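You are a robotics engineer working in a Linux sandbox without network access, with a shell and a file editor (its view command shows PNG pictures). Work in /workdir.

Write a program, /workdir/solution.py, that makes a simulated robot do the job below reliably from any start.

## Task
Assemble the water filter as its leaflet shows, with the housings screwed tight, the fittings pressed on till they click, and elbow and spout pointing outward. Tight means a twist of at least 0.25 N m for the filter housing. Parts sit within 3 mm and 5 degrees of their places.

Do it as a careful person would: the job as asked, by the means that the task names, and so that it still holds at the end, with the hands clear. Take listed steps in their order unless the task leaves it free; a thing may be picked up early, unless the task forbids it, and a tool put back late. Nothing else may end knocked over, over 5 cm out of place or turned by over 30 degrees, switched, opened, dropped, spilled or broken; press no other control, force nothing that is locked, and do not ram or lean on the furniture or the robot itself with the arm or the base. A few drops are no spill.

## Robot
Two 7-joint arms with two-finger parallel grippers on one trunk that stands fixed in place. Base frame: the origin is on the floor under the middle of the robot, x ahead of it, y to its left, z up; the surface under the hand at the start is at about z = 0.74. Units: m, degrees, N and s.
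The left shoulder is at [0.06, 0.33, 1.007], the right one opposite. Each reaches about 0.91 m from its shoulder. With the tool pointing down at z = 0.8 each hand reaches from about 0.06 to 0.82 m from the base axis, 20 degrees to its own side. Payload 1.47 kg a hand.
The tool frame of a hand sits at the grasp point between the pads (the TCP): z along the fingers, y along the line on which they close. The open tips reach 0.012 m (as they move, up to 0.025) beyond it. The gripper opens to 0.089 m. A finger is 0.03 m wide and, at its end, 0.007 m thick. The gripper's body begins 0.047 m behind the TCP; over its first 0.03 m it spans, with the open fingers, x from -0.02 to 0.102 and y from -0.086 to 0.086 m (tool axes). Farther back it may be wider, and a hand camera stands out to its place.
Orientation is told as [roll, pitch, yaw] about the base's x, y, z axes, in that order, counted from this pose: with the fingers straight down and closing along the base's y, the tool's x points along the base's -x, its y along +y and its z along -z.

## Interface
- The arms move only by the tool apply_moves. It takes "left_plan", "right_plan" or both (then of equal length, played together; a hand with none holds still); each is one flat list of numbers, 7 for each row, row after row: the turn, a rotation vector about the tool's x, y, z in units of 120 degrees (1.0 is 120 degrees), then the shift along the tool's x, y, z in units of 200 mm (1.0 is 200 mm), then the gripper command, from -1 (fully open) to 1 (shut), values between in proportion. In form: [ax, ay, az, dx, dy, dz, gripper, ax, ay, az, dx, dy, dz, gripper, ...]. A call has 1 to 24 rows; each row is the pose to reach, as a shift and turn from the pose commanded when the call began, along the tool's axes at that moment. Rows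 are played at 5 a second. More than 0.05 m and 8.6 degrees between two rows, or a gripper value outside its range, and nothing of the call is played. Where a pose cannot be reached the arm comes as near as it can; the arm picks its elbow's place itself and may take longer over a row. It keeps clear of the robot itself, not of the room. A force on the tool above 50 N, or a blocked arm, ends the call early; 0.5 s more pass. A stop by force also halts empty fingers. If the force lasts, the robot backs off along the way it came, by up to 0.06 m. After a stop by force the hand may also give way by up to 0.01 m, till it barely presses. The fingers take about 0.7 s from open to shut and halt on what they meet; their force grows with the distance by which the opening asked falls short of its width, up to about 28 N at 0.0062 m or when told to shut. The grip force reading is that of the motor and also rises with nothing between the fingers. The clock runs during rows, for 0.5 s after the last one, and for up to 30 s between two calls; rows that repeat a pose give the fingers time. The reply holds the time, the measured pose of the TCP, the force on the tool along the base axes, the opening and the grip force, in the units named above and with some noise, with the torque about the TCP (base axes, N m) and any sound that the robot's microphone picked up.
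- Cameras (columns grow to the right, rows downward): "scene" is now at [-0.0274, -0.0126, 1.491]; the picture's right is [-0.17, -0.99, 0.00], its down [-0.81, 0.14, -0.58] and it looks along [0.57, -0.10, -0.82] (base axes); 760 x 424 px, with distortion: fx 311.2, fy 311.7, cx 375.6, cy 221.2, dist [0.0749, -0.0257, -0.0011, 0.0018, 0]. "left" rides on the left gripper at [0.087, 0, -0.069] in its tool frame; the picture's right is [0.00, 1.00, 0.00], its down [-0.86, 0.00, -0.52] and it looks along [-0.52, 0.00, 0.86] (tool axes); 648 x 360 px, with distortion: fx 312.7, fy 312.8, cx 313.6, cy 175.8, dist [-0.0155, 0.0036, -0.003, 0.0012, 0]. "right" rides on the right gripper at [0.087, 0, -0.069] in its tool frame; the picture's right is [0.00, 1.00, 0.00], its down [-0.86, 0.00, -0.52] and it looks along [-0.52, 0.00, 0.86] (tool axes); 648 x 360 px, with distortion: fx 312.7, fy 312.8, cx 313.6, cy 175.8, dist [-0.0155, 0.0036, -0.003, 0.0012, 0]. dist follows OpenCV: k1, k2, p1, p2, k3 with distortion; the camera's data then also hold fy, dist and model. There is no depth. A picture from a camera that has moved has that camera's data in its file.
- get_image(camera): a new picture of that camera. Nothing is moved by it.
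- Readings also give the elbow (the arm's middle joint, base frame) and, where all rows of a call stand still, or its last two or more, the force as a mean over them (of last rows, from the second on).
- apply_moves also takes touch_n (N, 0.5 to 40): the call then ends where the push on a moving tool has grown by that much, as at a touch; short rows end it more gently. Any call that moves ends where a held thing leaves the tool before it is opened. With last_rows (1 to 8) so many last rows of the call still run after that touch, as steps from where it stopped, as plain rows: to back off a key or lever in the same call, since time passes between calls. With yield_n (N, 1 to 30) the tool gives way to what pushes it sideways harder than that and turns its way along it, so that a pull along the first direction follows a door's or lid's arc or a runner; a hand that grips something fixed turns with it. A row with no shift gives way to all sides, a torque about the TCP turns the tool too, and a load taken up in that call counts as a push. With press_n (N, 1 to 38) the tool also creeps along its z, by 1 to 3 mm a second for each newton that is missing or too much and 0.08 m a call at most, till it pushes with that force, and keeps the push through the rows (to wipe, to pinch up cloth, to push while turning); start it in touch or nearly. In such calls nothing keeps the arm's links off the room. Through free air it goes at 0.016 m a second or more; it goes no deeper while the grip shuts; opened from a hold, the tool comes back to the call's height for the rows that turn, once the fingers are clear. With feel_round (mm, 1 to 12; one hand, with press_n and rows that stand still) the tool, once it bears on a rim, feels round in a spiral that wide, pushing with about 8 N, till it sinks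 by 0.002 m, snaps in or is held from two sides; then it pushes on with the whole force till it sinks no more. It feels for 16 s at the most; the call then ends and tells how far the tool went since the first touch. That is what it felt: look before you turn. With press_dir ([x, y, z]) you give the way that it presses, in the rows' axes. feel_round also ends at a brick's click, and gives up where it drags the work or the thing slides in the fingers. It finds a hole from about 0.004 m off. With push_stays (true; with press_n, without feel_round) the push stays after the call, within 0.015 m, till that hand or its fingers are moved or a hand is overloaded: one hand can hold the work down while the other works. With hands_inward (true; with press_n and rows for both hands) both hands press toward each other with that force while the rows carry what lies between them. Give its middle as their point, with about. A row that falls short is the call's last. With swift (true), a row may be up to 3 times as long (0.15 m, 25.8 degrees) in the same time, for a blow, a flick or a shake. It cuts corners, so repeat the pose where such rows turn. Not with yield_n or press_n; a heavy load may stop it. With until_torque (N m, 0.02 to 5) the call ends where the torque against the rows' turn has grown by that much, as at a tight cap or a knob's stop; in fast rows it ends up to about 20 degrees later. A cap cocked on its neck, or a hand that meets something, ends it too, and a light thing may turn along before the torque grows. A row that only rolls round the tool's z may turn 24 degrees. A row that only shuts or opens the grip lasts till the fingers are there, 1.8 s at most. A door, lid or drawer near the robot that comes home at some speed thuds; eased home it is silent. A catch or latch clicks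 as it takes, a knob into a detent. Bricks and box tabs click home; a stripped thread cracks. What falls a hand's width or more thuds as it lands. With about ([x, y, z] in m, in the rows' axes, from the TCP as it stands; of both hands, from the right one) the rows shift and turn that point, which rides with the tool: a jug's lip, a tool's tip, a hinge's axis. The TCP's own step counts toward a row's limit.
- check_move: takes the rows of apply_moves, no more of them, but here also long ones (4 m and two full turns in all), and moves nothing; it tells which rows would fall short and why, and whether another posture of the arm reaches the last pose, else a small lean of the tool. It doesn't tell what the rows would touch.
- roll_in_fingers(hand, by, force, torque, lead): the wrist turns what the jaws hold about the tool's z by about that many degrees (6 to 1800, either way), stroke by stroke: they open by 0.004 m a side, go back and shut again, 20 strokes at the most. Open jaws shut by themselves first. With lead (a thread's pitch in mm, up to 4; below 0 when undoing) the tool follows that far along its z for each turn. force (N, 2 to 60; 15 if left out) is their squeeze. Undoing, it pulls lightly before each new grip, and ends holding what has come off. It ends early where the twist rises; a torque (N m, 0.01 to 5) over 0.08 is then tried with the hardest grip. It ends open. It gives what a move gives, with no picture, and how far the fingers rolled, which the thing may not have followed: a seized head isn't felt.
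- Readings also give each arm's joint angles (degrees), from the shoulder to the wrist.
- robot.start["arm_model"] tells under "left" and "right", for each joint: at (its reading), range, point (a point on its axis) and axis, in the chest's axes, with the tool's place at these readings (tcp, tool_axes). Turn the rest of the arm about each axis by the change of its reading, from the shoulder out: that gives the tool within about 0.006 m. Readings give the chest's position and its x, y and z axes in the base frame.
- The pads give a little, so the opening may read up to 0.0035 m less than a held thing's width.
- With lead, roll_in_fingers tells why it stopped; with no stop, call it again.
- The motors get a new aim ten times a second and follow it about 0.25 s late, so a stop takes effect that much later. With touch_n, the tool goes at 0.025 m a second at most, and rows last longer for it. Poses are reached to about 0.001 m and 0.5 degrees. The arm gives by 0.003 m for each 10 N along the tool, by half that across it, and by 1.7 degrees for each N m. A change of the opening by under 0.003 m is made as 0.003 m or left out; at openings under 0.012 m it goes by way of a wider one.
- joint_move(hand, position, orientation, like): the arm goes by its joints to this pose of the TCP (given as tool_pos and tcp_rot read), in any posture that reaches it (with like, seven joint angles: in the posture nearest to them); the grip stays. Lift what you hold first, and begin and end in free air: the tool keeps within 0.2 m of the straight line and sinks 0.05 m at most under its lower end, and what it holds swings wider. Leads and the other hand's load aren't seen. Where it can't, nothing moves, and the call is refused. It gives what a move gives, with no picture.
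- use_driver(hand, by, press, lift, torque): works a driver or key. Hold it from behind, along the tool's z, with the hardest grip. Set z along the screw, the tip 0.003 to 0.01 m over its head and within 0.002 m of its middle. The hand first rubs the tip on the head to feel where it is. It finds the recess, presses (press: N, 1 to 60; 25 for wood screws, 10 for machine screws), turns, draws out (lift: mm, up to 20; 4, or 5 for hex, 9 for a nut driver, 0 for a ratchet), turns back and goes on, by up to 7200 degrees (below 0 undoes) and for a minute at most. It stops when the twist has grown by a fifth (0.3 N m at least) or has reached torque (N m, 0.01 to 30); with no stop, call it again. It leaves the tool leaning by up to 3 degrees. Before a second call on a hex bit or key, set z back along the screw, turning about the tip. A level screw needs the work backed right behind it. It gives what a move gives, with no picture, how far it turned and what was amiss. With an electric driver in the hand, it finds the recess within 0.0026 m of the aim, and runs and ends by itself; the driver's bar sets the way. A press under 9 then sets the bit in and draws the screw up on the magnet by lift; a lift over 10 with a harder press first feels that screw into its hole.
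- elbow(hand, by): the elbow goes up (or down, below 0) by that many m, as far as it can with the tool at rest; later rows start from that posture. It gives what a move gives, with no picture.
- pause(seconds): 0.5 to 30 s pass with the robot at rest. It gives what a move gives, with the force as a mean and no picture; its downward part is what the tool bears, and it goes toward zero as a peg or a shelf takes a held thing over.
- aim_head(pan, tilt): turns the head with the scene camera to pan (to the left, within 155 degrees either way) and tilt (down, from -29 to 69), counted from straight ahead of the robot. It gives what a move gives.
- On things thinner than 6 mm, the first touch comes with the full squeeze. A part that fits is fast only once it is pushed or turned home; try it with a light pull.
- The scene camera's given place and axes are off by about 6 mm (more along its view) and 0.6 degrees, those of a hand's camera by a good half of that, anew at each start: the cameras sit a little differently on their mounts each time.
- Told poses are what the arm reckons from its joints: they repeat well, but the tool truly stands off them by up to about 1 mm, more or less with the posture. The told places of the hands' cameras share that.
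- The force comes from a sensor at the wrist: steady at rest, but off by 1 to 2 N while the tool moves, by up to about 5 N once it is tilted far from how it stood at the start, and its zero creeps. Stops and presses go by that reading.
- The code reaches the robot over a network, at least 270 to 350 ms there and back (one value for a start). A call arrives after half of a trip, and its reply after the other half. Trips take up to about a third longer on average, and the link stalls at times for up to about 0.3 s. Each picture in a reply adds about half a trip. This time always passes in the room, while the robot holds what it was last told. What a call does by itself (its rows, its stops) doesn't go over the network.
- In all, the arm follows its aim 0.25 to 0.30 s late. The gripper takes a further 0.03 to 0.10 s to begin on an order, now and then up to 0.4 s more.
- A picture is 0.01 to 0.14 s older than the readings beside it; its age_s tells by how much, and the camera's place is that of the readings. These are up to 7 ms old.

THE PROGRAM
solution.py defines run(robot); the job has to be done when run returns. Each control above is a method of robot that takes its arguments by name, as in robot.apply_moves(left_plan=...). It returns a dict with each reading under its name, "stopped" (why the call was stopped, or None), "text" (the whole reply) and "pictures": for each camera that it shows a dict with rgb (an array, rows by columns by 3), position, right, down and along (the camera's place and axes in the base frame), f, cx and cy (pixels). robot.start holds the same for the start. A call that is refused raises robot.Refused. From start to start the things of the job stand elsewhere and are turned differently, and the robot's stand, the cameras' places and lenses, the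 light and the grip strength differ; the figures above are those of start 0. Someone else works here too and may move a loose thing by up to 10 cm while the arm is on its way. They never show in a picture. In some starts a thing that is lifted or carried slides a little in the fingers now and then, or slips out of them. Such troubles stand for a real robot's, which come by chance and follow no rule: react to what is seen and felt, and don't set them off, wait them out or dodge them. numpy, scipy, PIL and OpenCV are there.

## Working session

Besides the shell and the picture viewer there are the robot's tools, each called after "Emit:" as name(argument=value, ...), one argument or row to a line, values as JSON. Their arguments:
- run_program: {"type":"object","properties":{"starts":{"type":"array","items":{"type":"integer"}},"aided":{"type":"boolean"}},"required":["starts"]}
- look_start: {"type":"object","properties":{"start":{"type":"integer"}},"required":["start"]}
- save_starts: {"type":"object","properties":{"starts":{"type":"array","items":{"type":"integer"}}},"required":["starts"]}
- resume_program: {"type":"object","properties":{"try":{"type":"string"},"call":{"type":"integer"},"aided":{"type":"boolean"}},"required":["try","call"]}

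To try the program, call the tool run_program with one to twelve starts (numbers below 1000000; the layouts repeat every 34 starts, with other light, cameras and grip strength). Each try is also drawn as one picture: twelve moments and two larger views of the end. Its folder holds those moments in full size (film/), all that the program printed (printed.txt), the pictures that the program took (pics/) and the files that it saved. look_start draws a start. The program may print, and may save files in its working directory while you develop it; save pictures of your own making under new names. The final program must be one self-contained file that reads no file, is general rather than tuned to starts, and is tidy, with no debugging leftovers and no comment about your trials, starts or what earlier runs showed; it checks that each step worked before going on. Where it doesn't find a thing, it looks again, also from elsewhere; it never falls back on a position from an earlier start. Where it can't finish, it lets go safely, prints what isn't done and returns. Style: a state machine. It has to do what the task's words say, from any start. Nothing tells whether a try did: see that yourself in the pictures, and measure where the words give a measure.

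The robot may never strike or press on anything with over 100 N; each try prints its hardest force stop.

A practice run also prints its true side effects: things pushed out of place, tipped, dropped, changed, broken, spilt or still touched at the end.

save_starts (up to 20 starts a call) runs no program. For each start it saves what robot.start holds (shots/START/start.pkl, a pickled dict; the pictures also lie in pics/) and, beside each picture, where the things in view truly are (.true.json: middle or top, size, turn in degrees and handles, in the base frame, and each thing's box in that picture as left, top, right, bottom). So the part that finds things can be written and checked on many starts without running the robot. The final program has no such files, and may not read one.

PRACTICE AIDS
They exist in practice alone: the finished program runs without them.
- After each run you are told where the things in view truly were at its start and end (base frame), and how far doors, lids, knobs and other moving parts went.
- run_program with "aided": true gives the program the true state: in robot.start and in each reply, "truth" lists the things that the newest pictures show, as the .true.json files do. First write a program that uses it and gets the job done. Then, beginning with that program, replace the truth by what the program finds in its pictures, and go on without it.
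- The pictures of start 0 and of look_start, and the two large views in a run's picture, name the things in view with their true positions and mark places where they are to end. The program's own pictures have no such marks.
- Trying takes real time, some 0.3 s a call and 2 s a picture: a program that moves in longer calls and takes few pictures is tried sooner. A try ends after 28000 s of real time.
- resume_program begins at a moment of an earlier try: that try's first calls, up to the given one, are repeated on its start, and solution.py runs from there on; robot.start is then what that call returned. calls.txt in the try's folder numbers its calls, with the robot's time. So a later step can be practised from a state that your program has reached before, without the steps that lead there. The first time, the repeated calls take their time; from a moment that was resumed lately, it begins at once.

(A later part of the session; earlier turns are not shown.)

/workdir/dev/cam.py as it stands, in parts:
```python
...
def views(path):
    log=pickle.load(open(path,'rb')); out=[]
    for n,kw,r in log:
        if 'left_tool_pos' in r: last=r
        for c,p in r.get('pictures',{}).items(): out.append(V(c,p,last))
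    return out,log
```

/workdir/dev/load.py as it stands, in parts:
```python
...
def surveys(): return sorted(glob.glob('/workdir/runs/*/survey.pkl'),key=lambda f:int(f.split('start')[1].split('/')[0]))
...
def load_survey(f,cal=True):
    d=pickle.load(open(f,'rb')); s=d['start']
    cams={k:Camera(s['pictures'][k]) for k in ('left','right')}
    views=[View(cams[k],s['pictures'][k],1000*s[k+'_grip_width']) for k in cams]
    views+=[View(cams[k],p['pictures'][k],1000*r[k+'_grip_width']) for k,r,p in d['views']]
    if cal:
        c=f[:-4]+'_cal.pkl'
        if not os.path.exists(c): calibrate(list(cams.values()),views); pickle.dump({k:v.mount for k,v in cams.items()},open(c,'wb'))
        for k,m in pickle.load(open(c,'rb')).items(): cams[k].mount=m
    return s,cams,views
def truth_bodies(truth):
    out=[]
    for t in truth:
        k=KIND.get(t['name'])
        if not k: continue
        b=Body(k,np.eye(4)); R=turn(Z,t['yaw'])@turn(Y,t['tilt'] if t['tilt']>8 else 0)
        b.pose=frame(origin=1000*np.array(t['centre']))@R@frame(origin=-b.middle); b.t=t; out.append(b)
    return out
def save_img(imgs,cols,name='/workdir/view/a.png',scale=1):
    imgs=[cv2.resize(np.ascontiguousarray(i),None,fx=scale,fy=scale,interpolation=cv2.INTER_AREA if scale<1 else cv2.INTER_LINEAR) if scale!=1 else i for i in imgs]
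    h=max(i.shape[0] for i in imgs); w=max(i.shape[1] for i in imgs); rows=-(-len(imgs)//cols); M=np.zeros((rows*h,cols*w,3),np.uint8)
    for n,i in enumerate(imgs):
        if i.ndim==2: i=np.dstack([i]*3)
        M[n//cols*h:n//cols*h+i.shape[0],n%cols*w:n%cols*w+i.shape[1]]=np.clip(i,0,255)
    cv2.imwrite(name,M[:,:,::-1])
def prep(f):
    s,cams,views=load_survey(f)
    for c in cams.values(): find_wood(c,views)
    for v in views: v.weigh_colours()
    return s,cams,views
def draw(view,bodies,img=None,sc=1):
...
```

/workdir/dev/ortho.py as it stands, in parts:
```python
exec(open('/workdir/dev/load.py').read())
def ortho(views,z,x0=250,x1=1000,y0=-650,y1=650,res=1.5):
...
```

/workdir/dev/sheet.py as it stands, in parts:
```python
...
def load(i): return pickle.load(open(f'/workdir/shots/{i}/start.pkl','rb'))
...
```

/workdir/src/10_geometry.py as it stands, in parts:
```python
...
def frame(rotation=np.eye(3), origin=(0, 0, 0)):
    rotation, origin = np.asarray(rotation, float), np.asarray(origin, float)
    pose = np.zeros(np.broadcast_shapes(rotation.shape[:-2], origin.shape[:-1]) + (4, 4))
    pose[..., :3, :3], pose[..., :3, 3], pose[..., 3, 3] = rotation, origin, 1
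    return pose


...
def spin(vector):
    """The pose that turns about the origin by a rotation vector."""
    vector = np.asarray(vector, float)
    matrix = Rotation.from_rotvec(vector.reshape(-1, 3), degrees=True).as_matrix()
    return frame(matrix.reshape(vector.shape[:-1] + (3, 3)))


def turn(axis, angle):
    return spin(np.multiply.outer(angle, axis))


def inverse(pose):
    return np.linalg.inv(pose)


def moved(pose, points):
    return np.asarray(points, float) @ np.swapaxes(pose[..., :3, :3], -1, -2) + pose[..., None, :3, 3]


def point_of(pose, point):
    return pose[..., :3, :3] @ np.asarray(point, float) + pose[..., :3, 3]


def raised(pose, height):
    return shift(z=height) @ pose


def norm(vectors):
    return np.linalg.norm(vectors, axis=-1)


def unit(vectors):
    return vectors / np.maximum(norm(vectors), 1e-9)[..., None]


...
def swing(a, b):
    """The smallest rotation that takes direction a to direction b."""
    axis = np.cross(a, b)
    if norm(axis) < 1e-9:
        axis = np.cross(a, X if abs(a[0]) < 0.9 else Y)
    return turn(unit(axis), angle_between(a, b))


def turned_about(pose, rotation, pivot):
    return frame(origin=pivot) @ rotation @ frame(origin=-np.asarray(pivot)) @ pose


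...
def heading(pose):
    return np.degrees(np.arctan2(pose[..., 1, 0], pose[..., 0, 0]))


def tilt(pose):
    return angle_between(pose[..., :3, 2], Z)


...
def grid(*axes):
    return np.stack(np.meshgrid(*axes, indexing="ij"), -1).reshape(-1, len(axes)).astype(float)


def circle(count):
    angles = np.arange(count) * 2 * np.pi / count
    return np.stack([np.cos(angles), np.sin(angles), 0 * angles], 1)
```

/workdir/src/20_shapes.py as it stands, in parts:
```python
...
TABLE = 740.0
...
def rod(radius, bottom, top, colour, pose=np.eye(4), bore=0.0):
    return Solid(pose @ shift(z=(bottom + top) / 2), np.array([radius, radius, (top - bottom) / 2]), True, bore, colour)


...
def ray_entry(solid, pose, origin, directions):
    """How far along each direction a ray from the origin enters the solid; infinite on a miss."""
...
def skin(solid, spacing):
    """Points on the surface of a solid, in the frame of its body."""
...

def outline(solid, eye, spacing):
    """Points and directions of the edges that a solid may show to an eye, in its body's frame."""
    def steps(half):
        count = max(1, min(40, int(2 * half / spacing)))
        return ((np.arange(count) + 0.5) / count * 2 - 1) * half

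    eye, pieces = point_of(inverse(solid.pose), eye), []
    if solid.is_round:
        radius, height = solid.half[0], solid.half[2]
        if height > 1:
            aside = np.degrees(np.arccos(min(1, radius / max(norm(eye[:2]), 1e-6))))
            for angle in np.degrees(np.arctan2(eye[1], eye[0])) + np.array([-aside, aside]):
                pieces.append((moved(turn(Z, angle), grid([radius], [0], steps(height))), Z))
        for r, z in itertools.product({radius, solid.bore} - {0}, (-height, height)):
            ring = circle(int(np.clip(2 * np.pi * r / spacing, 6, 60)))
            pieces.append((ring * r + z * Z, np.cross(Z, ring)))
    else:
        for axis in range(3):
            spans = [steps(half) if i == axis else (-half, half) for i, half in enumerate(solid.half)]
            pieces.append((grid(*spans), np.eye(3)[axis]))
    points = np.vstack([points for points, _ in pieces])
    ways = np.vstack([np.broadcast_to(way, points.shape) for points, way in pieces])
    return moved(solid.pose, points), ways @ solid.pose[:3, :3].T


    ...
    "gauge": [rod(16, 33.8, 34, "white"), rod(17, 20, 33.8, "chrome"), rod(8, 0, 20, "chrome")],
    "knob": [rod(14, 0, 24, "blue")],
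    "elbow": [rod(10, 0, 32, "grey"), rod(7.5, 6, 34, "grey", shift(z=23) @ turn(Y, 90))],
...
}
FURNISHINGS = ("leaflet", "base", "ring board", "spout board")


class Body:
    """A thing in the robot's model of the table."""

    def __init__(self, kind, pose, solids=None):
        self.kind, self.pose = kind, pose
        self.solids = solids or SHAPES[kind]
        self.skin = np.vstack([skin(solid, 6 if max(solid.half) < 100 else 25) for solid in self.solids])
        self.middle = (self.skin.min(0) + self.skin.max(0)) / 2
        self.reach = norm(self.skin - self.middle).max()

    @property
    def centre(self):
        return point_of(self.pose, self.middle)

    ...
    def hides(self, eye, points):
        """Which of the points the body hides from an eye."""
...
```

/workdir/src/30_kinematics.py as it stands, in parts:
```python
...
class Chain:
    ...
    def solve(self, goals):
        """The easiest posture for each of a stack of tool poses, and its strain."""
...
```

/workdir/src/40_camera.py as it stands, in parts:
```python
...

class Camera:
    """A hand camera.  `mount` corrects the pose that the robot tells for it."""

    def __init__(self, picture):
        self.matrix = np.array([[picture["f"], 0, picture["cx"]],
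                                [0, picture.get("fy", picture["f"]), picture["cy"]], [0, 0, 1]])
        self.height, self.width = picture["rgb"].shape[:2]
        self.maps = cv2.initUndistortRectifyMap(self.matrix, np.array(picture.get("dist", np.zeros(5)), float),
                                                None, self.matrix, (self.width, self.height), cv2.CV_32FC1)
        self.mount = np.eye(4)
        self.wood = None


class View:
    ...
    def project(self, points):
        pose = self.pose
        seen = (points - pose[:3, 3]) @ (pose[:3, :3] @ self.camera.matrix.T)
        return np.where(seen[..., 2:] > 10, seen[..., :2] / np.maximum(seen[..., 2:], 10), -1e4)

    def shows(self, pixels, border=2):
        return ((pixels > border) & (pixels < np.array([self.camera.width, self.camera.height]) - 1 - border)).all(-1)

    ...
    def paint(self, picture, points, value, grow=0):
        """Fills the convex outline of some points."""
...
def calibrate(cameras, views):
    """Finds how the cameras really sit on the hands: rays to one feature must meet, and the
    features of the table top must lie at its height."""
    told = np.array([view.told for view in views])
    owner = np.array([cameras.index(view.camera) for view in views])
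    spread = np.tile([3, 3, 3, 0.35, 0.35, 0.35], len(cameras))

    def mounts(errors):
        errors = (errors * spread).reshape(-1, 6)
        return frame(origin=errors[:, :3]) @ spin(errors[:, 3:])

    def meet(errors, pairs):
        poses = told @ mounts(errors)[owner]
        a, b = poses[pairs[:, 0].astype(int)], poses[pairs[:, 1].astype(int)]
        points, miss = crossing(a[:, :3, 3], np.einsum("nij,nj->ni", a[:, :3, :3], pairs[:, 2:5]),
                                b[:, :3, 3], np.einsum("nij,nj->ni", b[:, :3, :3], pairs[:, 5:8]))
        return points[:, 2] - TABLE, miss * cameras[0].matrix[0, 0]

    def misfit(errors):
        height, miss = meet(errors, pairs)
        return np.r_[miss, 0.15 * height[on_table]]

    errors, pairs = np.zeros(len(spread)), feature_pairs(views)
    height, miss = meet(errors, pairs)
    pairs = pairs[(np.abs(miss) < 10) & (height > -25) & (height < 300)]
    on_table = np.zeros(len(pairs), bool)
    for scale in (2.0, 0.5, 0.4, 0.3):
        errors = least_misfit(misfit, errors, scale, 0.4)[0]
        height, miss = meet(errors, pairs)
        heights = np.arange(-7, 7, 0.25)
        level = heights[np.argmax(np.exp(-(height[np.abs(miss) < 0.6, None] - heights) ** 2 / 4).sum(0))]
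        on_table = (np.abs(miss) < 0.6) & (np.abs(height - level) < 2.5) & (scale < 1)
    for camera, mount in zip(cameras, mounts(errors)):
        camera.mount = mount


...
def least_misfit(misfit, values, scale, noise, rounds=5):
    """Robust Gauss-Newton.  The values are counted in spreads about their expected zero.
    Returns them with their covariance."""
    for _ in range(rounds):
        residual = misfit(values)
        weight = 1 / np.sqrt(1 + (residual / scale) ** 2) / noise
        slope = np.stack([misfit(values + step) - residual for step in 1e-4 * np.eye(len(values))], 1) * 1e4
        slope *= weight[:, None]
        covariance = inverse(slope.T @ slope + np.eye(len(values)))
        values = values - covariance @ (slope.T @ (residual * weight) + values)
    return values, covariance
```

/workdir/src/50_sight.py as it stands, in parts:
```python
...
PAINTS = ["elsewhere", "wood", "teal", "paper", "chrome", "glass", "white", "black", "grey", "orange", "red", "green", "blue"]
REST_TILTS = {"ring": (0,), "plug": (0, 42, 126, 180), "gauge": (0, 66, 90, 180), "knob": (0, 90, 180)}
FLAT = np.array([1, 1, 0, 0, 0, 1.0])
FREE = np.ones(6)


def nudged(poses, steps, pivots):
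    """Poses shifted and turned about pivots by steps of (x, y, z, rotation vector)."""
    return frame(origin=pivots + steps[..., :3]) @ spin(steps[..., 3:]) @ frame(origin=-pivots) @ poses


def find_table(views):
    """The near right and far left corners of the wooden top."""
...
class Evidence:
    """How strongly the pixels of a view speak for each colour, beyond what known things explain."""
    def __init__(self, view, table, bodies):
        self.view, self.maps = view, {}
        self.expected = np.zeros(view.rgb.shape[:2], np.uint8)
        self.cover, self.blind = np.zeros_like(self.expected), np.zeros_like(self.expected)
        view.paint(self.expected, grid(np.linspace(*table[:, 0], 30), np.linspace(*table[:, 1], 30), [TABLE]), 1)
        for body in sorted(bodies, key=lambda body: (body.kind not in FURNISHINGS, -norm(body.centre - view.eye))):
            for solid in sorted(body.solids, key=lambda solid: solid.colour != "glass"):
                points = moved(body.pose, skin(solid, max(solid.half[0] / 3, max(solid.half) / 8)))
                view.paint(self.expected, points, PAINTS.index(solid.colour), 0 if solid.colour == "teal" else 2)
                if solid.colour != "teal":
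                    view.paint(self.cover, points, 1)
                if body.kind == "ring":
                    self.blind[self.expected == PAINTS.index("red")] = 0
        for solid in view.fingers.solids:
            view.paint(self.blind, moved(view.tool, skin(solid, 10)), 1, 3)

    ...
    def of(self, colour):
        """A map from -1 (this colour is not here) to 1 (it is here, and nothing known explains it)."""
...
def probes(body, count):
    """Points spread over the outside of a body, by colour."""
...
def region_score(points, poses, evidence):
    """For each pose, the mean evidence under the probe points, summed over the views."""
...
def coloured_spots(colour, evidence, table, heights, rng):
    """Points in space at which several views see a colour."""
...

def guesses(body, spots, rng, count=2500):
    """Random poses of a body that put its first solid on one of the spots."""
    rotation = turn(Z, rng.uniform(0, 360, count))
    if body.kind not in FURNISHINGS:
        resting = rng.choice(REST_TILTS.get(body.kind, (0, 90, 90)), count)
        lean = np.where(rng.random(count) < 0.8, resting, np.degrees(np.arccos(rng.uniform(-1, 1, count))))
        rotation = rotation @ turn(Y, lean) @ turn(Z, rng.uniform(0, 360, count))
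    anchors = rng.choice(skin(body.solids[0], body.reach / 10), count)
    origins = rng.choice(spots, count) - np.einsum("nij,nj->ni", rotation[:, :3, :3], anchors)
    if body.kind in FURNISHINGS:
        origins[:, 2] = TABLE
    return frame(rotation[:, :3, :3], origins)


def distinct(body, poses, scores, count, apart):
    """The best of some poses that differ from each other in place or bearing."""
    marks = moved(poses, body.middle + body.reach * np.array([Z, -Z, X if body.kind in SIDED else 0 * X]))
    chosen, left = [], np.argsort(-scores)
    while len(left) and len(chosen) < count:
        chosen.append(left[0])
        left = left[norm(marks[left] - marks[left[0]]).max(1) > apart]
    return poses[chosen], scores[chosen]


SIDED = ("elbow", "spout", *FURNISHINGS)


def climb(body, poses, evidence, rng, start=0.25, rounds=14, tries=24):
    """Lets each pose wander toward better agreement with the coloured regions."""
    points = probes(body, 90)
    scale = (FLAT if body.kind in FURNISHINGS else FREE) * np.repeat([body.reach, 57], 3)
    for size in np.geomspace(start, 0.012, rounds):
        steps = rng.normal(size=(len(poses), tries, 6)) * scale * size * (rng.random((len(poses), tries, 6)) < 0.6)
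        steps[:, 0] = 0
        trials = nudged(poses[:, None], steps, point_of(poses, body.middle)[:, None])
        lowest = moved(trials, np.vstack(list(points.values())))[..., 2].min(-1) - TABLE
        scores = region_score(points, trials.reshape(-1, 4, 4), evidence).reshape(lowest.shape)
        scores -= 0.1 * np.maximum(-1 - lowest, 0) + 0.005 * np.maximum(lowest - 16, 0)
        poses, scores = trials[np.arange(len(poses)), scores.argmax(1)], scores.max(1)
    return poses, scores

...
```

View /workdir/view/a.png

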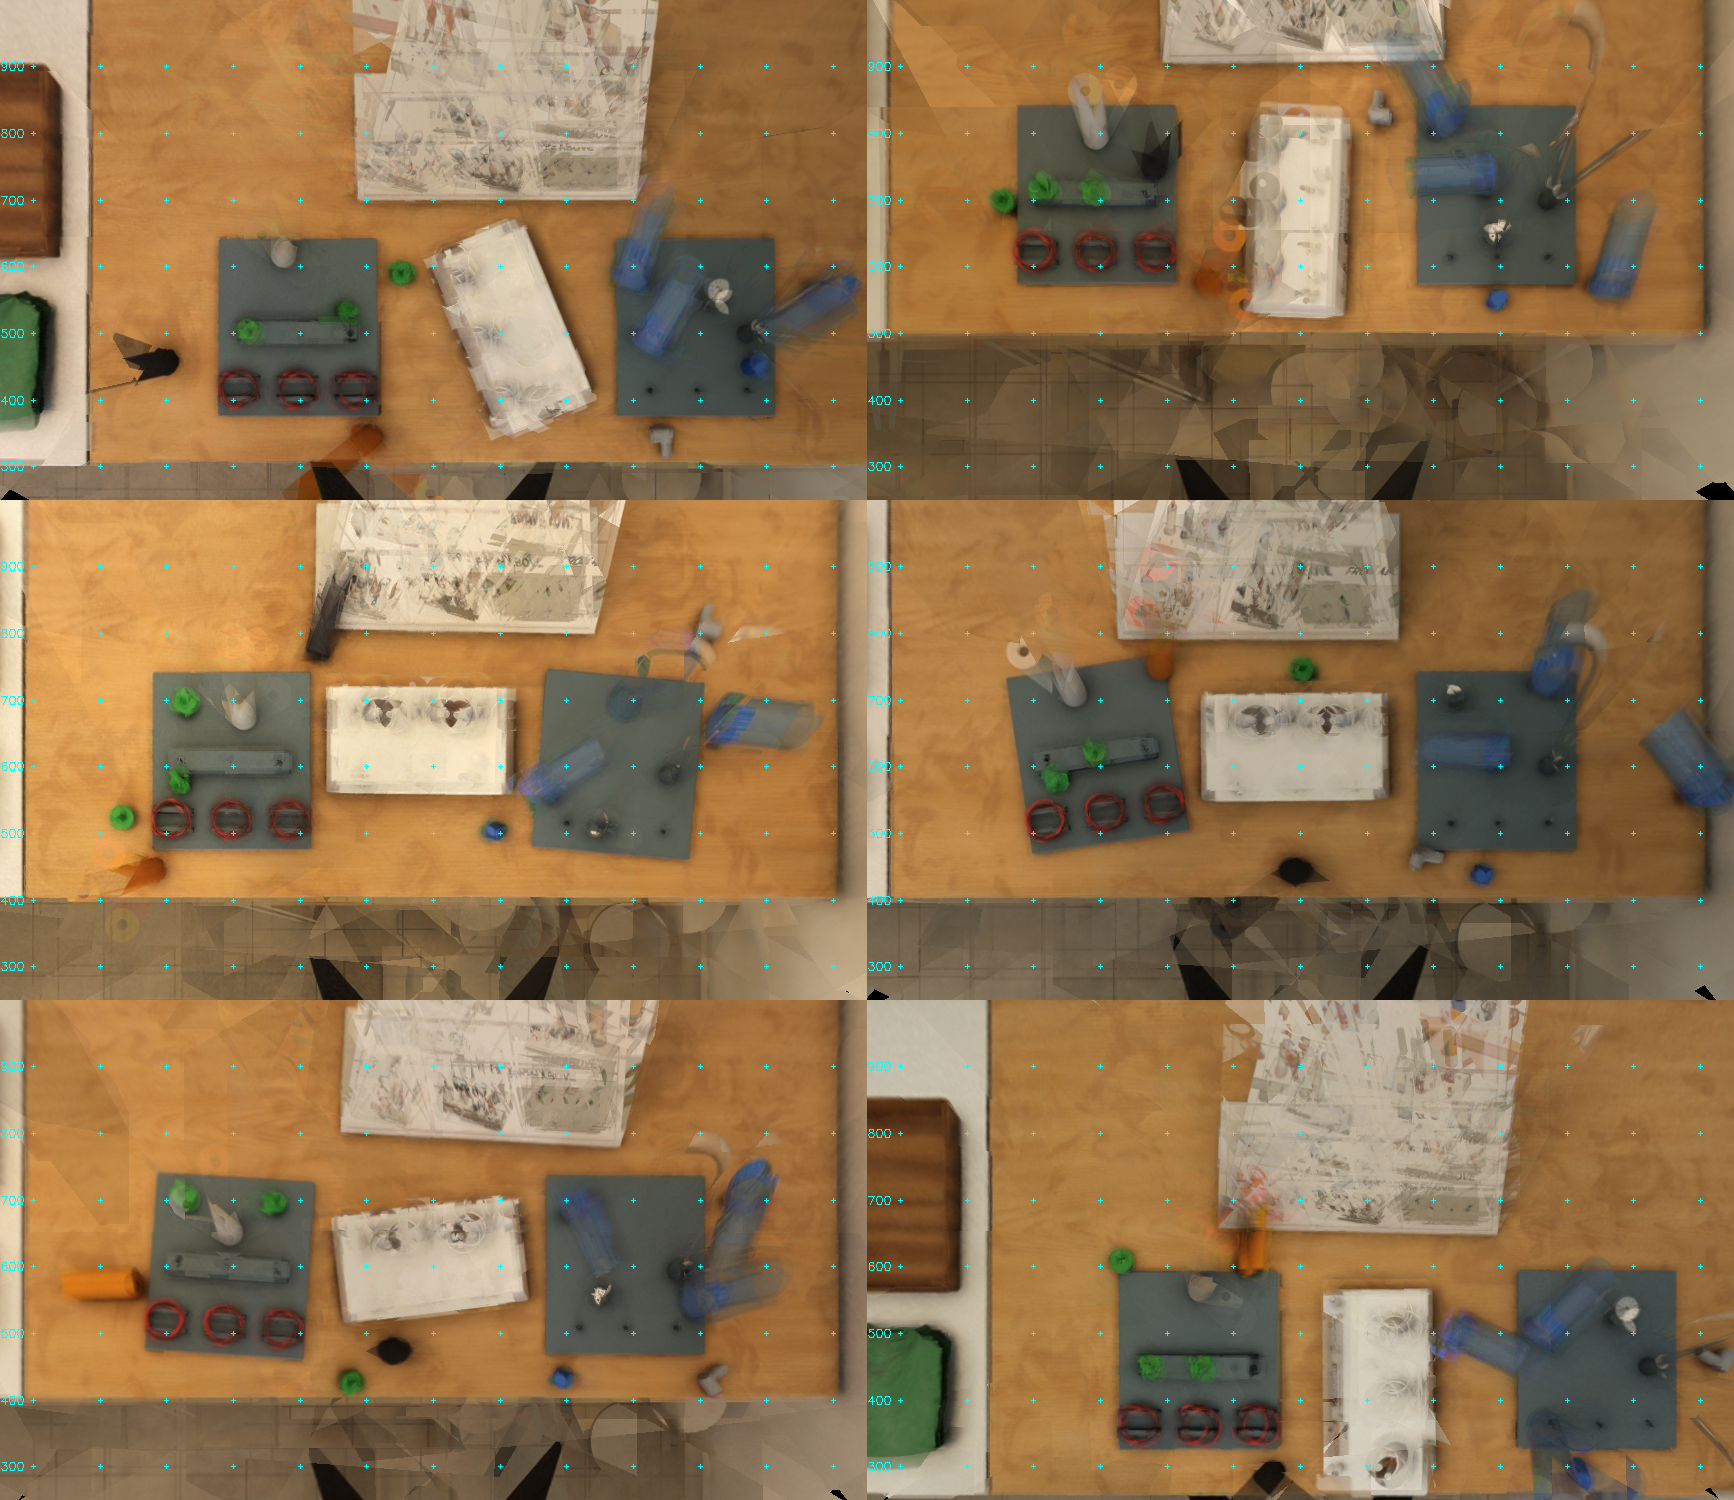

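```bash
cd /workdir && python3 - <<'E'
import re
s=open('src/50_sight.py').read()
s=s.replace('''                if body.kind == "ring":
                    self.blind[self.expected == PAINTS.index("red")] = 0
''','')
i=s.index('def guesses(')
s=s[:i]+'''def guesses(body, spots, rng, count=2500):
    """Random poses of a body that put its first solid on one of the spots."""
    rotation = turn(Z, rng.uniform(-1, 1, count) * (35 if body.kind in FACING else 180))
    if body.kind not in FURNISHINGS:
        resting = rng.choice(REST_TILTS.get(body.kind, (0, 90, 90)), count)
        lean = np.where(rng.random(count) < 0.8, resting, np.degrees(np.arccos(rng.uniform(-1, 1, count))))
        rotation = rotation @ turn(Y, lean) @ turn(Z, rng.uniform(0, 360, count))
    anchors = rng.choice(skin(body.solids[0], body.reach / 10), count)
    origins = rng.choice(spots, count) - np.einsum("nij,nj->ni", rotation[:, :3, :3], anchors)
    if body.kind in FURNISHINGS:
        origins[:, 2] = TABLE
    return frame(rotation[:, :3, :3], origins)


def distinct(body, poses, scores, count, apart):
    """The best of some poses that differ from each other in place or bearing."""
    marks = moved(poses, body.middle + body.reach * np.array([Z, -Z, X if body.kind in SIDED else 0 * X]))
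    chosen, left = [], np.argsort(-scores)
    while len(left) and len(chosen) < count:
        chosen.append(left[0])
        left = left[norm(marks[left] - marks[left[0]]).max(1) > apart]
    return poses[chosen], scores[chosen]


def climb(body, poses, evidence, rng, points=90, start=0.25, end=0.012, tries=24):
    """Lets each pose wander toward better agreement with the coloured regions."""
    points = probes(body, points)
    scale = (FLAT if body.kind in FURNISHINGS else FREE) * np.repeat([body.reach, 57], 3)
    for size in np.geomspace(start, end, 14):
        steps = rng.normal(size=(len(poses), tries, 6)) * scale * size * (rng.random((len(poses), tries, 6)) < 0.6)
        steps[:, 0] = 0
        trials = nudged(poses[:, None], steps, point_of(poses, body.middle)[:, None])
        lowest = moved(trials, np.vstack(list(points.values())))[..., 2].min(-1) - TABLE
        scores = region_score(points, trials.reshape(-1, 4, 4), evidence).reshape(lowest.shape)
        scores -= 0.1 * np.maximum(-1 - lowest, 0) + 0.005 * np.maximum(lowest - 16, 0)
        if body.kind in FACING:
            scores -= np.abs(heading(trials)) > 35
        poses, scores = trials[np.arange(len(poses)), scores.argmax(1)], scores.max(1)
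    return poses, scores


def edge_profiles(body, view, others, span):
    """The visible outline points of a body, their normals in the picture, and the strength of
    the edges found along these normals, in steps of half a pixel."""
    eye = point_of(inverse(body.pose), view.eye)
    pieces = [outline(solid, eye, 4 * norm(body.centre - view.eye) / view.camera.matrix[0, 0]) for solid in body.solids]
    local, ways = (np.vstack(part) for part in zip(*pieces))
    points = moved(body.pose, local)
    pixels = view.project(points)
    along = view.project(moved(body.pose, local + ways)) - pixels
    keep = view.shows(pixels, 4) & (norm(along) > 0.1) & (points[:, 2] > TABLE - 1)
    for other in (body, view.fingers, *others):
        keep[keep] = ~other.hides(view.eye, points[keep])
    if not keep.any():
        return None
    along, pixels = unit(along[keep]), pixels[keep]
    normals = along[:, ::-1] * (1, -1)
    line = pixels[:, None] + normals[:, None] * np.arange(-span - 1, span + 1.1, 0.5)[:, None]
    tones = sum(cv2.remap(view.smooth, (line + aside * along[:, None]).astype(np.float32), None, cv2.INTER_LINEAR,
                          borderMode=cv2.BORDER_REPLICATE) for aside in (-1.2, 0, 1.2)) / 3
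    return local[keep], pixels, normals, norm(tones[:, 3:-1] - tones[:, 1:-3])


def nearest_edges(strength, expected):
    """The offset of the edge next to the expected one in each profile, and the trust it deserves."""
    rows, offsets = np.arange(len(strength)), (np.arange(strength.shape[1]) - strength.shape[1] // 2) / 2
    peaks = (strength[:, 1:-1] >= strength[:, :-2]) & (strength[:, 1:-1] > strength[:, 2:])
    column = np.argmax(peaks * strength[:, 1:-1] * np.exp(-((offsets[1:-1] - expected[:, None]) / 1.6) ** 2), 1) + 1
    before, top, after = (strength[rows, column + i] for i in (-1, 0, 1))
    between = np.clip(0.25 * (after - before) / np.maximum(2 * top - before - after, 1e-6), -0.5, 0.5)
    return offsets[column] + between, peaks[rows, column - 1] * top ** 2 / (top ** 2 + 0.35 ** 2)


def step_to_edges(slope, target, weight, values):
    """The robust least-squares step of some values, which are counted in spreads about zero."""
    step = np.zeros(len(values))
    for scale in (2.0, 1.0, 0.6, 0.6):
        robust = weight / (1 + ((slope @ step - target) / scale) ** 2)
        step = np.linalg.solve(slope.T @ (slope * robust[:, None]) + np.eye(len(values)), slope.T @ (robust * target) - values)
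    return step


def fit_edges(body, views, others, spread, axes=np.eye(3), spans=(5, 3, 2)):
    """Moves a body, by about `spread` along and about `axes`, until its outline lies on the edges
    in the views.  Returns the share of the outline that found an edge."""
    start, pivot, rng = body.pose, body.centre, np.random.default_rng(0)
    values, support = np.zeros(6), 0.0

    def pose_at(values):
        return nudged(start, ((values * spread).reshape(values.shape[:-1] + (2, 3)) @ axes.T).reshape(values.shape), pivot)

    for span in spans:
        strengths, slopes = [], []
        for view in views:
            found = edge_profiles(body, view, others, span)
            if found:
                local, pixels, normals, strength = found
                shifted = view.project(moved(pose_at(values + 0.01 * np.eye(6)), local))
                slopes.append(np.sum((shifted - pixels) * normals, -1).T / 0.01)
                strengths.append(strength)
        if sum(map(len, strengths)) < 12:
            return 0.0
        strength, slope, step = np.vstack(strengths), np.vstack(slopes), np.zeros(6)
        if span > 3:
            some = rng.permutation(len(slope))[:700]
            merit = np.pad(strength / (strength + 0.5), ((0, 0), (1, 1)), constant_values=0.2)
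            for size in np.geomspace(1, 0.04, 10):
                trials = step + size * rng.normal(size=(300, 6)) * (np.arange(300) > 0)[:, None]
                columns = np.clip(np.rint(2 * (trials @ slope[some].T + span)) + 1, 0, merit.shape[1] - 1).astype(int)
                step = trials[np.argmax(merit[some, columns].mean(1) - 0.002 * np.sum((values + trials) ** 2, 1))]
        target, trust = nearest_edges(strength, slope @ step)
        step += step_to_edges(slope, target - slope @ step, trust * min(1, 150 / len(slope)), values + step)
        values = values + step
        body.pose, support = pose_at(values), np.mean(trust * (np.abs(slope @ step - target) < 0.9))
    return support


def refine_mounts(cameras, views, bodies):
    """Corrects the cameras' mounts and the bodies' poses together, so that all outlines fit."""
    blocks, nudges = len(cameras) + len(bodies), 0.01 * np.eye(6)
    spreads = [body.freedom * (3, 3, 3, 3, 3, 3) for body in bodies]
    for span in (3, 3, 2):
        slopes, targets, weights = [], [], []
        for (number, body), view in itertools.product(enumerate(bodies), views):
            found = edge_profiles(body, view, [other for other in bodies if other is not body], span)
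            if found:
                local, pixels, normals, strength = found
                by_body = nudged(body.pose, nudges * spreads[number], body.centre)
                by_mount = view.pose @ inverse(view.told @ mount_from(view.camera.errors + nudges)) @ body.pose
                slope = np.zeros((len(local), blocks, 6))
                for block, poses in ((number, by_body), (len(bodies) + cameras.index(view.camera), by_mount)):
                    slope[:, block] = np.sum((view.project(moved(poses, local)) - pixels) * normals, -1).T / 0.01
                target, trust = nearest_edges(strength, np.zeros(len(local)))
                slopes.append(slope.reshape(len(local), -1))
                targets.append(target)
                weights.append(trust * min(1, 60 / len(local)))
        values = np.r_[np.zeros(6 * len(bodies)), *(camera.errors for camera in cameras)]
        steps = step_to_edges(np.vstack(slopes), np.concatenate(targets), np.concatenate(weights), values).reshape(-1, 6)
        for body, step, spread in zip(bodies, steps, spreads):
            body.pose = nudged(body.pose, step * spread, body.centre)
        for camera, step in zip(cameras, steps[len(bodies):]):
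            camera.errors = camera.errors + step


def colour_match(body, evidence):
    """How well the colours inside a body's outline suit it: the mean evidence, and its sum over
    the views with the area counted in squares of the body's reach."""
    total, area, solids = 0.0, 1e-3, body.solids
    for item in evidence:
        view, drawn = item.view, np.zeros_like(item.expected)
        for solid in sorted(solids, key=lambda s: (s.colour != "glass", -norm(point_of(body.pose, s.pose[:3, 3]) - view.eye))):
            view.paint(drawn, moved(body.pose, hull(solid)), PAINTS.index(solid.colour))
            if solid.bore and len(solids) == 1:
                view.paint(drawn, moved(body.pose @ solid.pose, circle(24) * solid.bore), 0)
        scale = (view.camera.matrix[0, 0] * body.reach / norm(body.centre - view.eye)) ** 2
        total += sum(item.of(colour)[drawn == PAINTS.index(colour)].sum() for colour in {s.colour for s in solids}) / scale
        area += np.count_nonzero(drawn[item.blind == 0]) / scale
    return total / area, total


def stood_up(body, others):
    """The body exactly on end on whatever is under it, or None if it is far from that."""
    if body.kind in FURNISHINGS or 25 < tilt(body.pose) < 155:
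        return None
    axis = body.pose[:3, 2]
    pose = turned_about(body.pose, swing(axis, np.sign(axis[2]) * Z), body.centre)
    points = moved(pose, body.skin)
    sky = body.centre + 1e6 * Z
    ground = [sky[2] - ray_entry(solid, other.pose, sky, unit(points - sky))
              for other in others if other.kind in FURNISHINGS[1:] for solid in other.solids]
    rises = np.round(np.max([np.full(len(points), TABLE), *ground], 0) - points[:, 2], 1)
    rises, votes = np.unique(rises[np.abs(rises) < 5], return_counts=True)
    return Body(body.kind, raised(pose, rises[np.argmax(votes)]), freedom=FLAT) if len(rises) else None


Sighting = namedtuple("Sighting", "merit match support body")


def sighting(body, evidence, others, spans=(5, 3, 2)):
    """Fits a body to the edges and tells how well it then agrees with the views."""
    spread = body.freedom * ((6, 6, 6, 2, 2, 2) if body.kind in FURNISHINGS else (3, 3, 3, 6, 6, 6))
    support = fit_edges(body, [item.view for item in evidence], others, spread, spans=spans)
    match, total = colour_match(body, evidence)
    return Sighting(total * (0.4 + support) * (1 if body.freedom[2] else 1.12), match, support, body)


def best_sighting(kind, poses, evidence, others):
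    """The best fit that starts from one of these poses, free or standing on end."""
    large = kind in FURNISHINGS
    found = [sighting(Body(kind, pose), evidence, others, (10, 5, 3, 2) if large else (5, 3, 2)) for pose in poses]
    standing = [stood_up(one.body, others) for one in found]
    found += [sighting(body, evidence, others) for body in standing if body]
    return max(found, key=lambda one: one.merit)


def search(kind, views, table, known, count=1):
    """Sightings of the likeliest bodies of a kind in the views, apart from the known ones."""
    rng, body = np.random.default_rng(len(views)), Body(kind, np.eye(4))
    evidence = [Evidence(view, table, known) for view in views]
    heights = TABLE + (np.arange(2, 140, 3) if kind not in FURNISHINGS else np.unique(body.skin[:, 2].round(-1) + 4))
    spots = coloured_spots(body.solids[0].colour, evidence, table, heights, rng)
    if len(spots) == 0:
        return []
    poses = guesses(body, spots, rng)
    poses, _ = distinct(body, poses, region_score(probes(body, 40), poses, evidence), 24 + 12 * count, 0.5 * body.reach)
    poses, scores = climb(body, poses, evidence, rng)
    found = []
    while len(found) < count + (kind not in FURNISHINGS) and len(poses):
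        here = norm(point_of(poses, body.middle) - point_of(poses[np.argmax(scores)], body.middle)) < 0.75 * body.reach
        rivals, _ = distinct(body, poses[here], scores[here], 4, 0.3 * body.reach)
        if kind in FURNISHINGS:
            rivals, _ = climb(body, rivals, evidence, rng, 900, 0.08, 0.005, 12)
        if kind in TWO_FACED:
            rivals = [*rivals, turned_about(rivals[0], turn(rivals[0, :3, TWO_FACED[kind]], 180), point_of(rivals[0], body.middle))]
        found.append(best_sighting(kind, rivals, evidence, known))
        poses, scores = poses[~here], scores[~here]
    return sorted(found, key=lambda one: -one.merit)
'''
s=s.replace('''FLAT = np.array([1, 1, 0, 0, 0, 1.0])
FREE = np.ones(6)
''','''SIDED = ("elbow", "spout", *FURNISHINGS)
FACING = ("leaflet", "ring board", "spout board")
TWO_FACED = {"base": 2, "knob": 0, "plug": 0}  # easily mistaken for themselves, turned about this axis
''')
s=s.replace('''points = moved(body.pose, skin(solid, max(solid.half[0] / 3, max(solid.half) / 8)))''','points = moved(body.pose, hull(solid))')
s=s.replace('moved(view.tool, skin(solid, 10))','moved(view.tool, hull(solid))')
open('src/50_sight.py','w').write(s)

s=open('src/20_shapes.py').read()
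s=s.replace('''def outline(solid''','''def hull(solid):
    """Points that span a solid, in the frame of its body."""
    if solid.is_round:
        return moved(solid.pose, np.vstack([circle(24) + Z, circle(24) - Z]) * solid.half)
    return moved(solid.pose, grid(*[np.linspace(-half, half, 2 + int(half / 25)) for half in solid.half]))


def outline(solid''')
s=s.replace('''    """A thing in the robot's model of the table."""

    def __init__(self, kind, pose, solids=None):
        self.kind, self.pose = kind, pose
''','''    """A thing in the robot's model of the table.  `freedom` tells along and about which axes
    its pose may be uncertain."""

    def __init__(self, kind, pose, solids=None, freedom=FREE):
        self.kind, self.pose = kind, pose
        self.freedom = FLAT if kind in FURNISHINGS else freedom
''')
s=s.replace('''"spout board")

''','''"spout board")
FLAT, FREE = np.array([1.0, 1, 0, 0, 0, 1]), np.ones(6)

''')
s=s.replace('''"knob": [rod(14, 0, 24, "blue")]''','''"knob": [rod(14, 0, 24, "blue"), rod(4.5, -0.15, 0.05, "black")]''')
open('src/20_shapes.py','w').write(s)

s=open('src/40_camera.py').read()
s=s.replace('''class Camera:
    """A hand camera.  `mount` corrects the pose that the robot tells for it."""
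''','''def mount_from(errors):
    """The correction of a camera's told pose, from six errors counted in their usual sizes."""
    return frame(origin=3 * errors[..., :3]) @ spin(0.35 * errors[..., 3:])


class Camera:
    """A hand camera, with the errors of its mount and the colour in which it sees the table."""
''')
s=s.replace('''        self.mount = np.eye(4)
        self.wood = None
''','''        self.errors = np.zeros(6)
        self.wood = None

    @property
    def errors(self):
        return self._errors

    @errors.setter
    def errors(self, errors):
        self._errors, self.mount = errors, mount_from(errors)
''')
s=s.replace('''    spread = np.tile([3, 3, 3, 0.35, 0.35, 0.35], len(cameras))

    def mounts(errors):
        errors = (errors * spread).reshape(-1, 6)
        return frame(origin=errors[:, :3]) @ spin(errors[:, 3:])
''','')
s=s.replace('told @ mounts(errors)[owner]','told @ mount_from(errors.reshape(-1, 6))[owner]').replace('np.zeros(len(spread))','np.zeros(6 * len(cameras))')
s=s.replace('''    for camera, mount in zip(cameras, mounts(errors)):
        camera.mount = mount''','''    for camera, own in zip(cameras, errors.reshape(-1, 6)):
        camera.errors = own''')
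s=s.replace('least_misfit(misfit, errors, scale, 0.4)[0]','least_misfit(misfit, errors, scale, 0.4)')
s=s.replace('''    """Robust Gauss-Newton.  The values are counted in spreads about their expected zero.
    Returns them with their covariance."""''','''    """Robust Gauss-Newton.  The values are counted in spreads about their expected zero."""''')
s=s.replace('''        covariance = inverse(slope.T @ slope + np.eye(len(values)))
        values = values - covariance @ (slope.T @ (residual * weight) + values)
    return values, covariance''','''        values = values - np.linalg.solve(slope.T @ slope + np.eye(len(values)), slope.T @ (residual * weight) + values)
    return values''')
open('src/40_camera.py','w').write(s)
s=open('dev/load.py').read()
s=s.replace("{k:v.mount for","{k:v.errors for").replace("cams[k].mount=m","cams[k].errors=m")
open('dev/load.py','w').write(s)
E
rm -f runs/*/survey_cal.pkl
cat > dev/t1.py <<'E'
exec(open('/workdir/dev/load.py').read())
f=surveys()[int(sys.argv[1])]
t0=time.time(); s,cams,views=prep(f)
table=find_table(views)
known=[]; T=truth_bodies(s['truth'])
def err(b):
    tt=[x for x in T if x.kind==b.kind]
    if not tt: return ()
    x=min(tt,key=lambda x:norm(x.centre-b.centre)); return (b.centre-x.centre,x.t['tilt'])
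def look(kind,n):
    t=time.time(); F=search(kind,views,table,known,n)
    for i,o in enumerate(F):
        b=o.body; print('  ' if i>=n else '',kind,b.centre,round(heading(b.pose),1),round(tilt(b.pose),1),'merit %.1f match %.2f sup %.2f'%o[:3],*err(b),'%.1fs'%(time.time()-t))
    return [o.body for o in F[:n]]
known+=look('leaflet',1)
known+=look('base',1)
boards=sorted(look('spout board',2),key=lambda b:-b.centre[1])
known+=[Body('ring board',boards[0].pose),boards[1]]
for kind,n in (('ring',3),('plug',3),('resin',1),('sediment',1),('carbon',1)): known+=look(kind,n)
print([c.errors for c in cams.values()]); t=time.time()
refine_mounts(list(cams.values()),views,known[1:]); print([c.errors for c in cams.values()],time.time()-t)
for kind,n in (('housing',3),('knob',1),('gauge',1),('spout',1),('elbow',1)): known+=look(kind,n)
refine_mounts(list(cams.values()),views,known[1:]); print([c.errors for c in cams.values()])
for b in known: print(b.kind,*err(b),end='; ')
print(time.time()-t0)
save_img([draw(v,known) for v in views],3,scale=1)
E
python3 dev/t1.py 4
```

```text
 leaflet [897.5 -27.2 872.6] -1.1 0.0 merit 6.2 match 0.69 sup 0.51 1.4s
 base [636.2  20.9 771. ] -90.4 0.0 merit 14.0 match 0.76 sup 0.60 [-0.8 -0.1 -0. ] 0 2.5s
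 spout board [ 604.4 -277.   757. ] -5.1 0.0 merit 6.1 match 0.50 sup 0.50 2.9s
 spout board [610.1 304.5 757. ] -0.1 0.0 merit 4.4 match 0.37 sup 0.41 2.9s
 ring [519.9 216.8 758.5] -177.9 180.0 merit 12.9 match 0.94 sup 0.84 [-0.1 -1.2  0.5] 0 2.6s
 ring [519.8 303.7 758.5] 119.8 180.0 merit 9.9 match 0.92 sup 0.83 [-0.2 -1.3  0.5] 0 2.6s
 ring [520.  390.2 758.5] 35.6 180.0 merit 8.9 match 0.92 sup 0.82 [-0.  -1.8  0.5] 0 2.6s
   ring [513.1 382.4 774.8] -37.8 110.3 merit 1.2 match 0.26 sup 0.42 [-6.9 -9.6 16.8] 0 2.6s
 plug [573.9 377.6 761. ] 45.2 40.7 merit 18.6 match 0.87 sup 0.73 [-0.1 -2.4 -1. ] 40 3.1s
 plug [687.5 368.3 761.8] 1.4 3.7 merit 17.9 match 0.79 sup 0.75 [-0.5 -1.7 -1.2] 0 3.1s
 plug [524.1 464.5 752.5] 145.0 167.6 merit 12.6 match 0.91 sup 0.63 [ 0.1 -1.5 -2.5] 0 3.1s
 resin [444.3 425.  790. ] -79.3 0.0 merit 5.4 match 0.72 sup 0.84 [ 0.3 -2.   0. ] 0 1.3s
   resin [436.  456.7 757. ] -166.9 88.2 merit 1.5 match 0.32 sup 0.38 [ -8.   29.7 -33. ] 0 1.3s
 sediment [674.6 284.5 798. ] -34.3 180.0 merit 12.7 match 0.83 sup 0.88 [-0.4 -1.5  0. ] 0 1.5s
   sediment [694.6 313.7 766.1] 157.2 104.4 merit 1.8 match 0.24 sup 0.25 [ 19.6  27.7 -31.9] 0 1.5s
 carbon [798.5 163.6 786.8] 72.7 133.6 merit 10.7 match 0.61 sup 0.91 [-0.5 -1.4 -0.2] 46 1.1s
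[array([-1. , -1.1,  1.4, -0. , -0.1,  1.3]), array([-0.2, -0.3,  0.3, -0.5, -0.5,  0.5])]
[array([-1. , -0.7,  0.9,  0.3, -0.1,  1.2]), array([ 0.1,  0.3,  0.1, -0.1, -0.9,  0.4])] 0.990668773651123
 housing [ 591.8 -203.8  776.4] 28.4 87.8 merit 7.1 match 0.64 sup 0.49 [-0.2 -1.8  0.4] 90 2.7s
 housing [ 650.5 -470.4  768.4] 146.2 89.7 merit 3.4 match 0.44 sup 0.54 [-0.5 -3.4  0.4] 90 2.7s
 housing [ 692.6 -284.   810. ] -110.1 0.0 merit 0.8 match 0.12 sup 0.47 [-1.4  1.   0. ] 0 2.7s
   housing [ 577.9 -134.2  769.9] 10.2 78.6 merit 0.1 match 0.01 sup 0.19 [-14.1  67.8  -6.1] 90 2.7s
 knob [504.1 -90.3 752.4] 82.1 96.5 merit 14.2 match 0.55 sup 0.45 [0.1 0.7 0.4] 0 1.3s
 gauge [ 503.6 -242.8  765. ] 176.2 0.0 merit 12.4 match 0.56 sup 0.73 [-0.4  0.2  0. ] 0 1.8s
   gauge [ 496.4 -242.7  785.6] 110.0 139.1 merit 6.1 match 0.45 sup 0.45 [-7.6  0.3 20.6] 0 1.8s
 spout [491.5 393.6 779.7] -131.5 98.8 merit 0.1 match 0.11 sup 0.25 2.8s
   spout [415.2 428.7 764.2] 116.6 62.9 merit 0.1 match 0.10 sup 0.17 2.8s
 elbow [518.1 213.1 760. ] -96.9 137.6 merit 3.6 match 0.30 sup 0.42 [-296.9  626.1   11. ] 90 1.5s
   elbow [516.5 302.8 764.7] -107.1 67.1 merit 2.3 match 0.31 sup 0.37 [-298.5  715.8   15.7] 90 1.5s
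[array([-1.1, -0.6,  1. ,  0.4, -0. ,  1.3]), array([ 0. ,  0.1,  0.1, -0.3, -0.9,  0.5])]
leaflet; base [-0.3 -0.6 -0. ] 0; ring board; spout board; ring [-0.1 -1.4  0.5] 0; ring [-0.2 -1.2  0.5] 0; ring [-0.  -1.5  0.5] 0; plug [-0.1 -2.2 -0.8] 40; plug [ 0.  -1.4 -0.8] 0; plug [ 0.1 -1.1 -2.5] 0; resin [ 0.2 -1.7  0. ] 0; sediment [-0.2 -1.4  0. ] 0; carbon [-0.2 -1.5  0.5] 46; housing [-0.1 -1.8  0.2] 90; housing [-0.6 -3.   0.4] 90; housing [-1.4  1.1  0. ] 0; knob [ 0.   1.  -0.7] 0; gauge [-0.3  0.2  0. ] 0; spout; elbow [-296.9  625.6   10.9] 90; 33.18303871154785
```

```bash
cd /workdir && cat >> dev/load.py <<'E'
def crops(views,centre,reach,bodies=(),n=6,size=160):
    c=[]
    for v in views:
        u=v.project(centre[None])[0]
        if v.shows(u,5) and not v.fingers.hides(v.eye,centre[None])[0]: c.append((norm(centre-v.eye),v,u))
    out=[]
    for d,v,u in sorted(c,key=lambda c:c[0])[:n]:
        k=size/(2.4*reach*312/d); M=np.array([[k,0,size/2-k*u[0]],[0,k,size/2-k*u[1]]])
        im=cv2.warpAffine(v.rgb,M,(size,size),flags=cv2.INTER_CUBIC)
        for b in bodies:
            eye=point_of(inverse(b.pose),v.eye); P=moved(b.pose,np.vstack([outline(s,eye,b.reach/7)[0] for s in b.solids])); P=P[~b.hides(v.eye,P)]
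            for w in v.project(P)*k+M[:,2]:
                if abs(w).max()<5000: cv2.circle(im,(int(round(w[0])),int(round(w[1]))),1,(255,0,255),-1)
        out.append(im)
    return out+[np.zeros((size,size,3),np.uint8)]*(n-len(out))
E
cat > dev/t2.py <<'E'
exec(open('/workdir/dev/load.py').read())
rows=[]
for f in surveys():
    s,cams,views=load_survey(f); T=truth_bodies(s['truth'])
    for k in ('elbow','knob','plug'):
        for b in T:
            if b.kind==k: rows+=crops(views,b.centre,24,n=3 if k=='elbow' else 2,size=120)
save_img(rows,11)
E
python3 dev/t2.py
```

```text
(no output)
```

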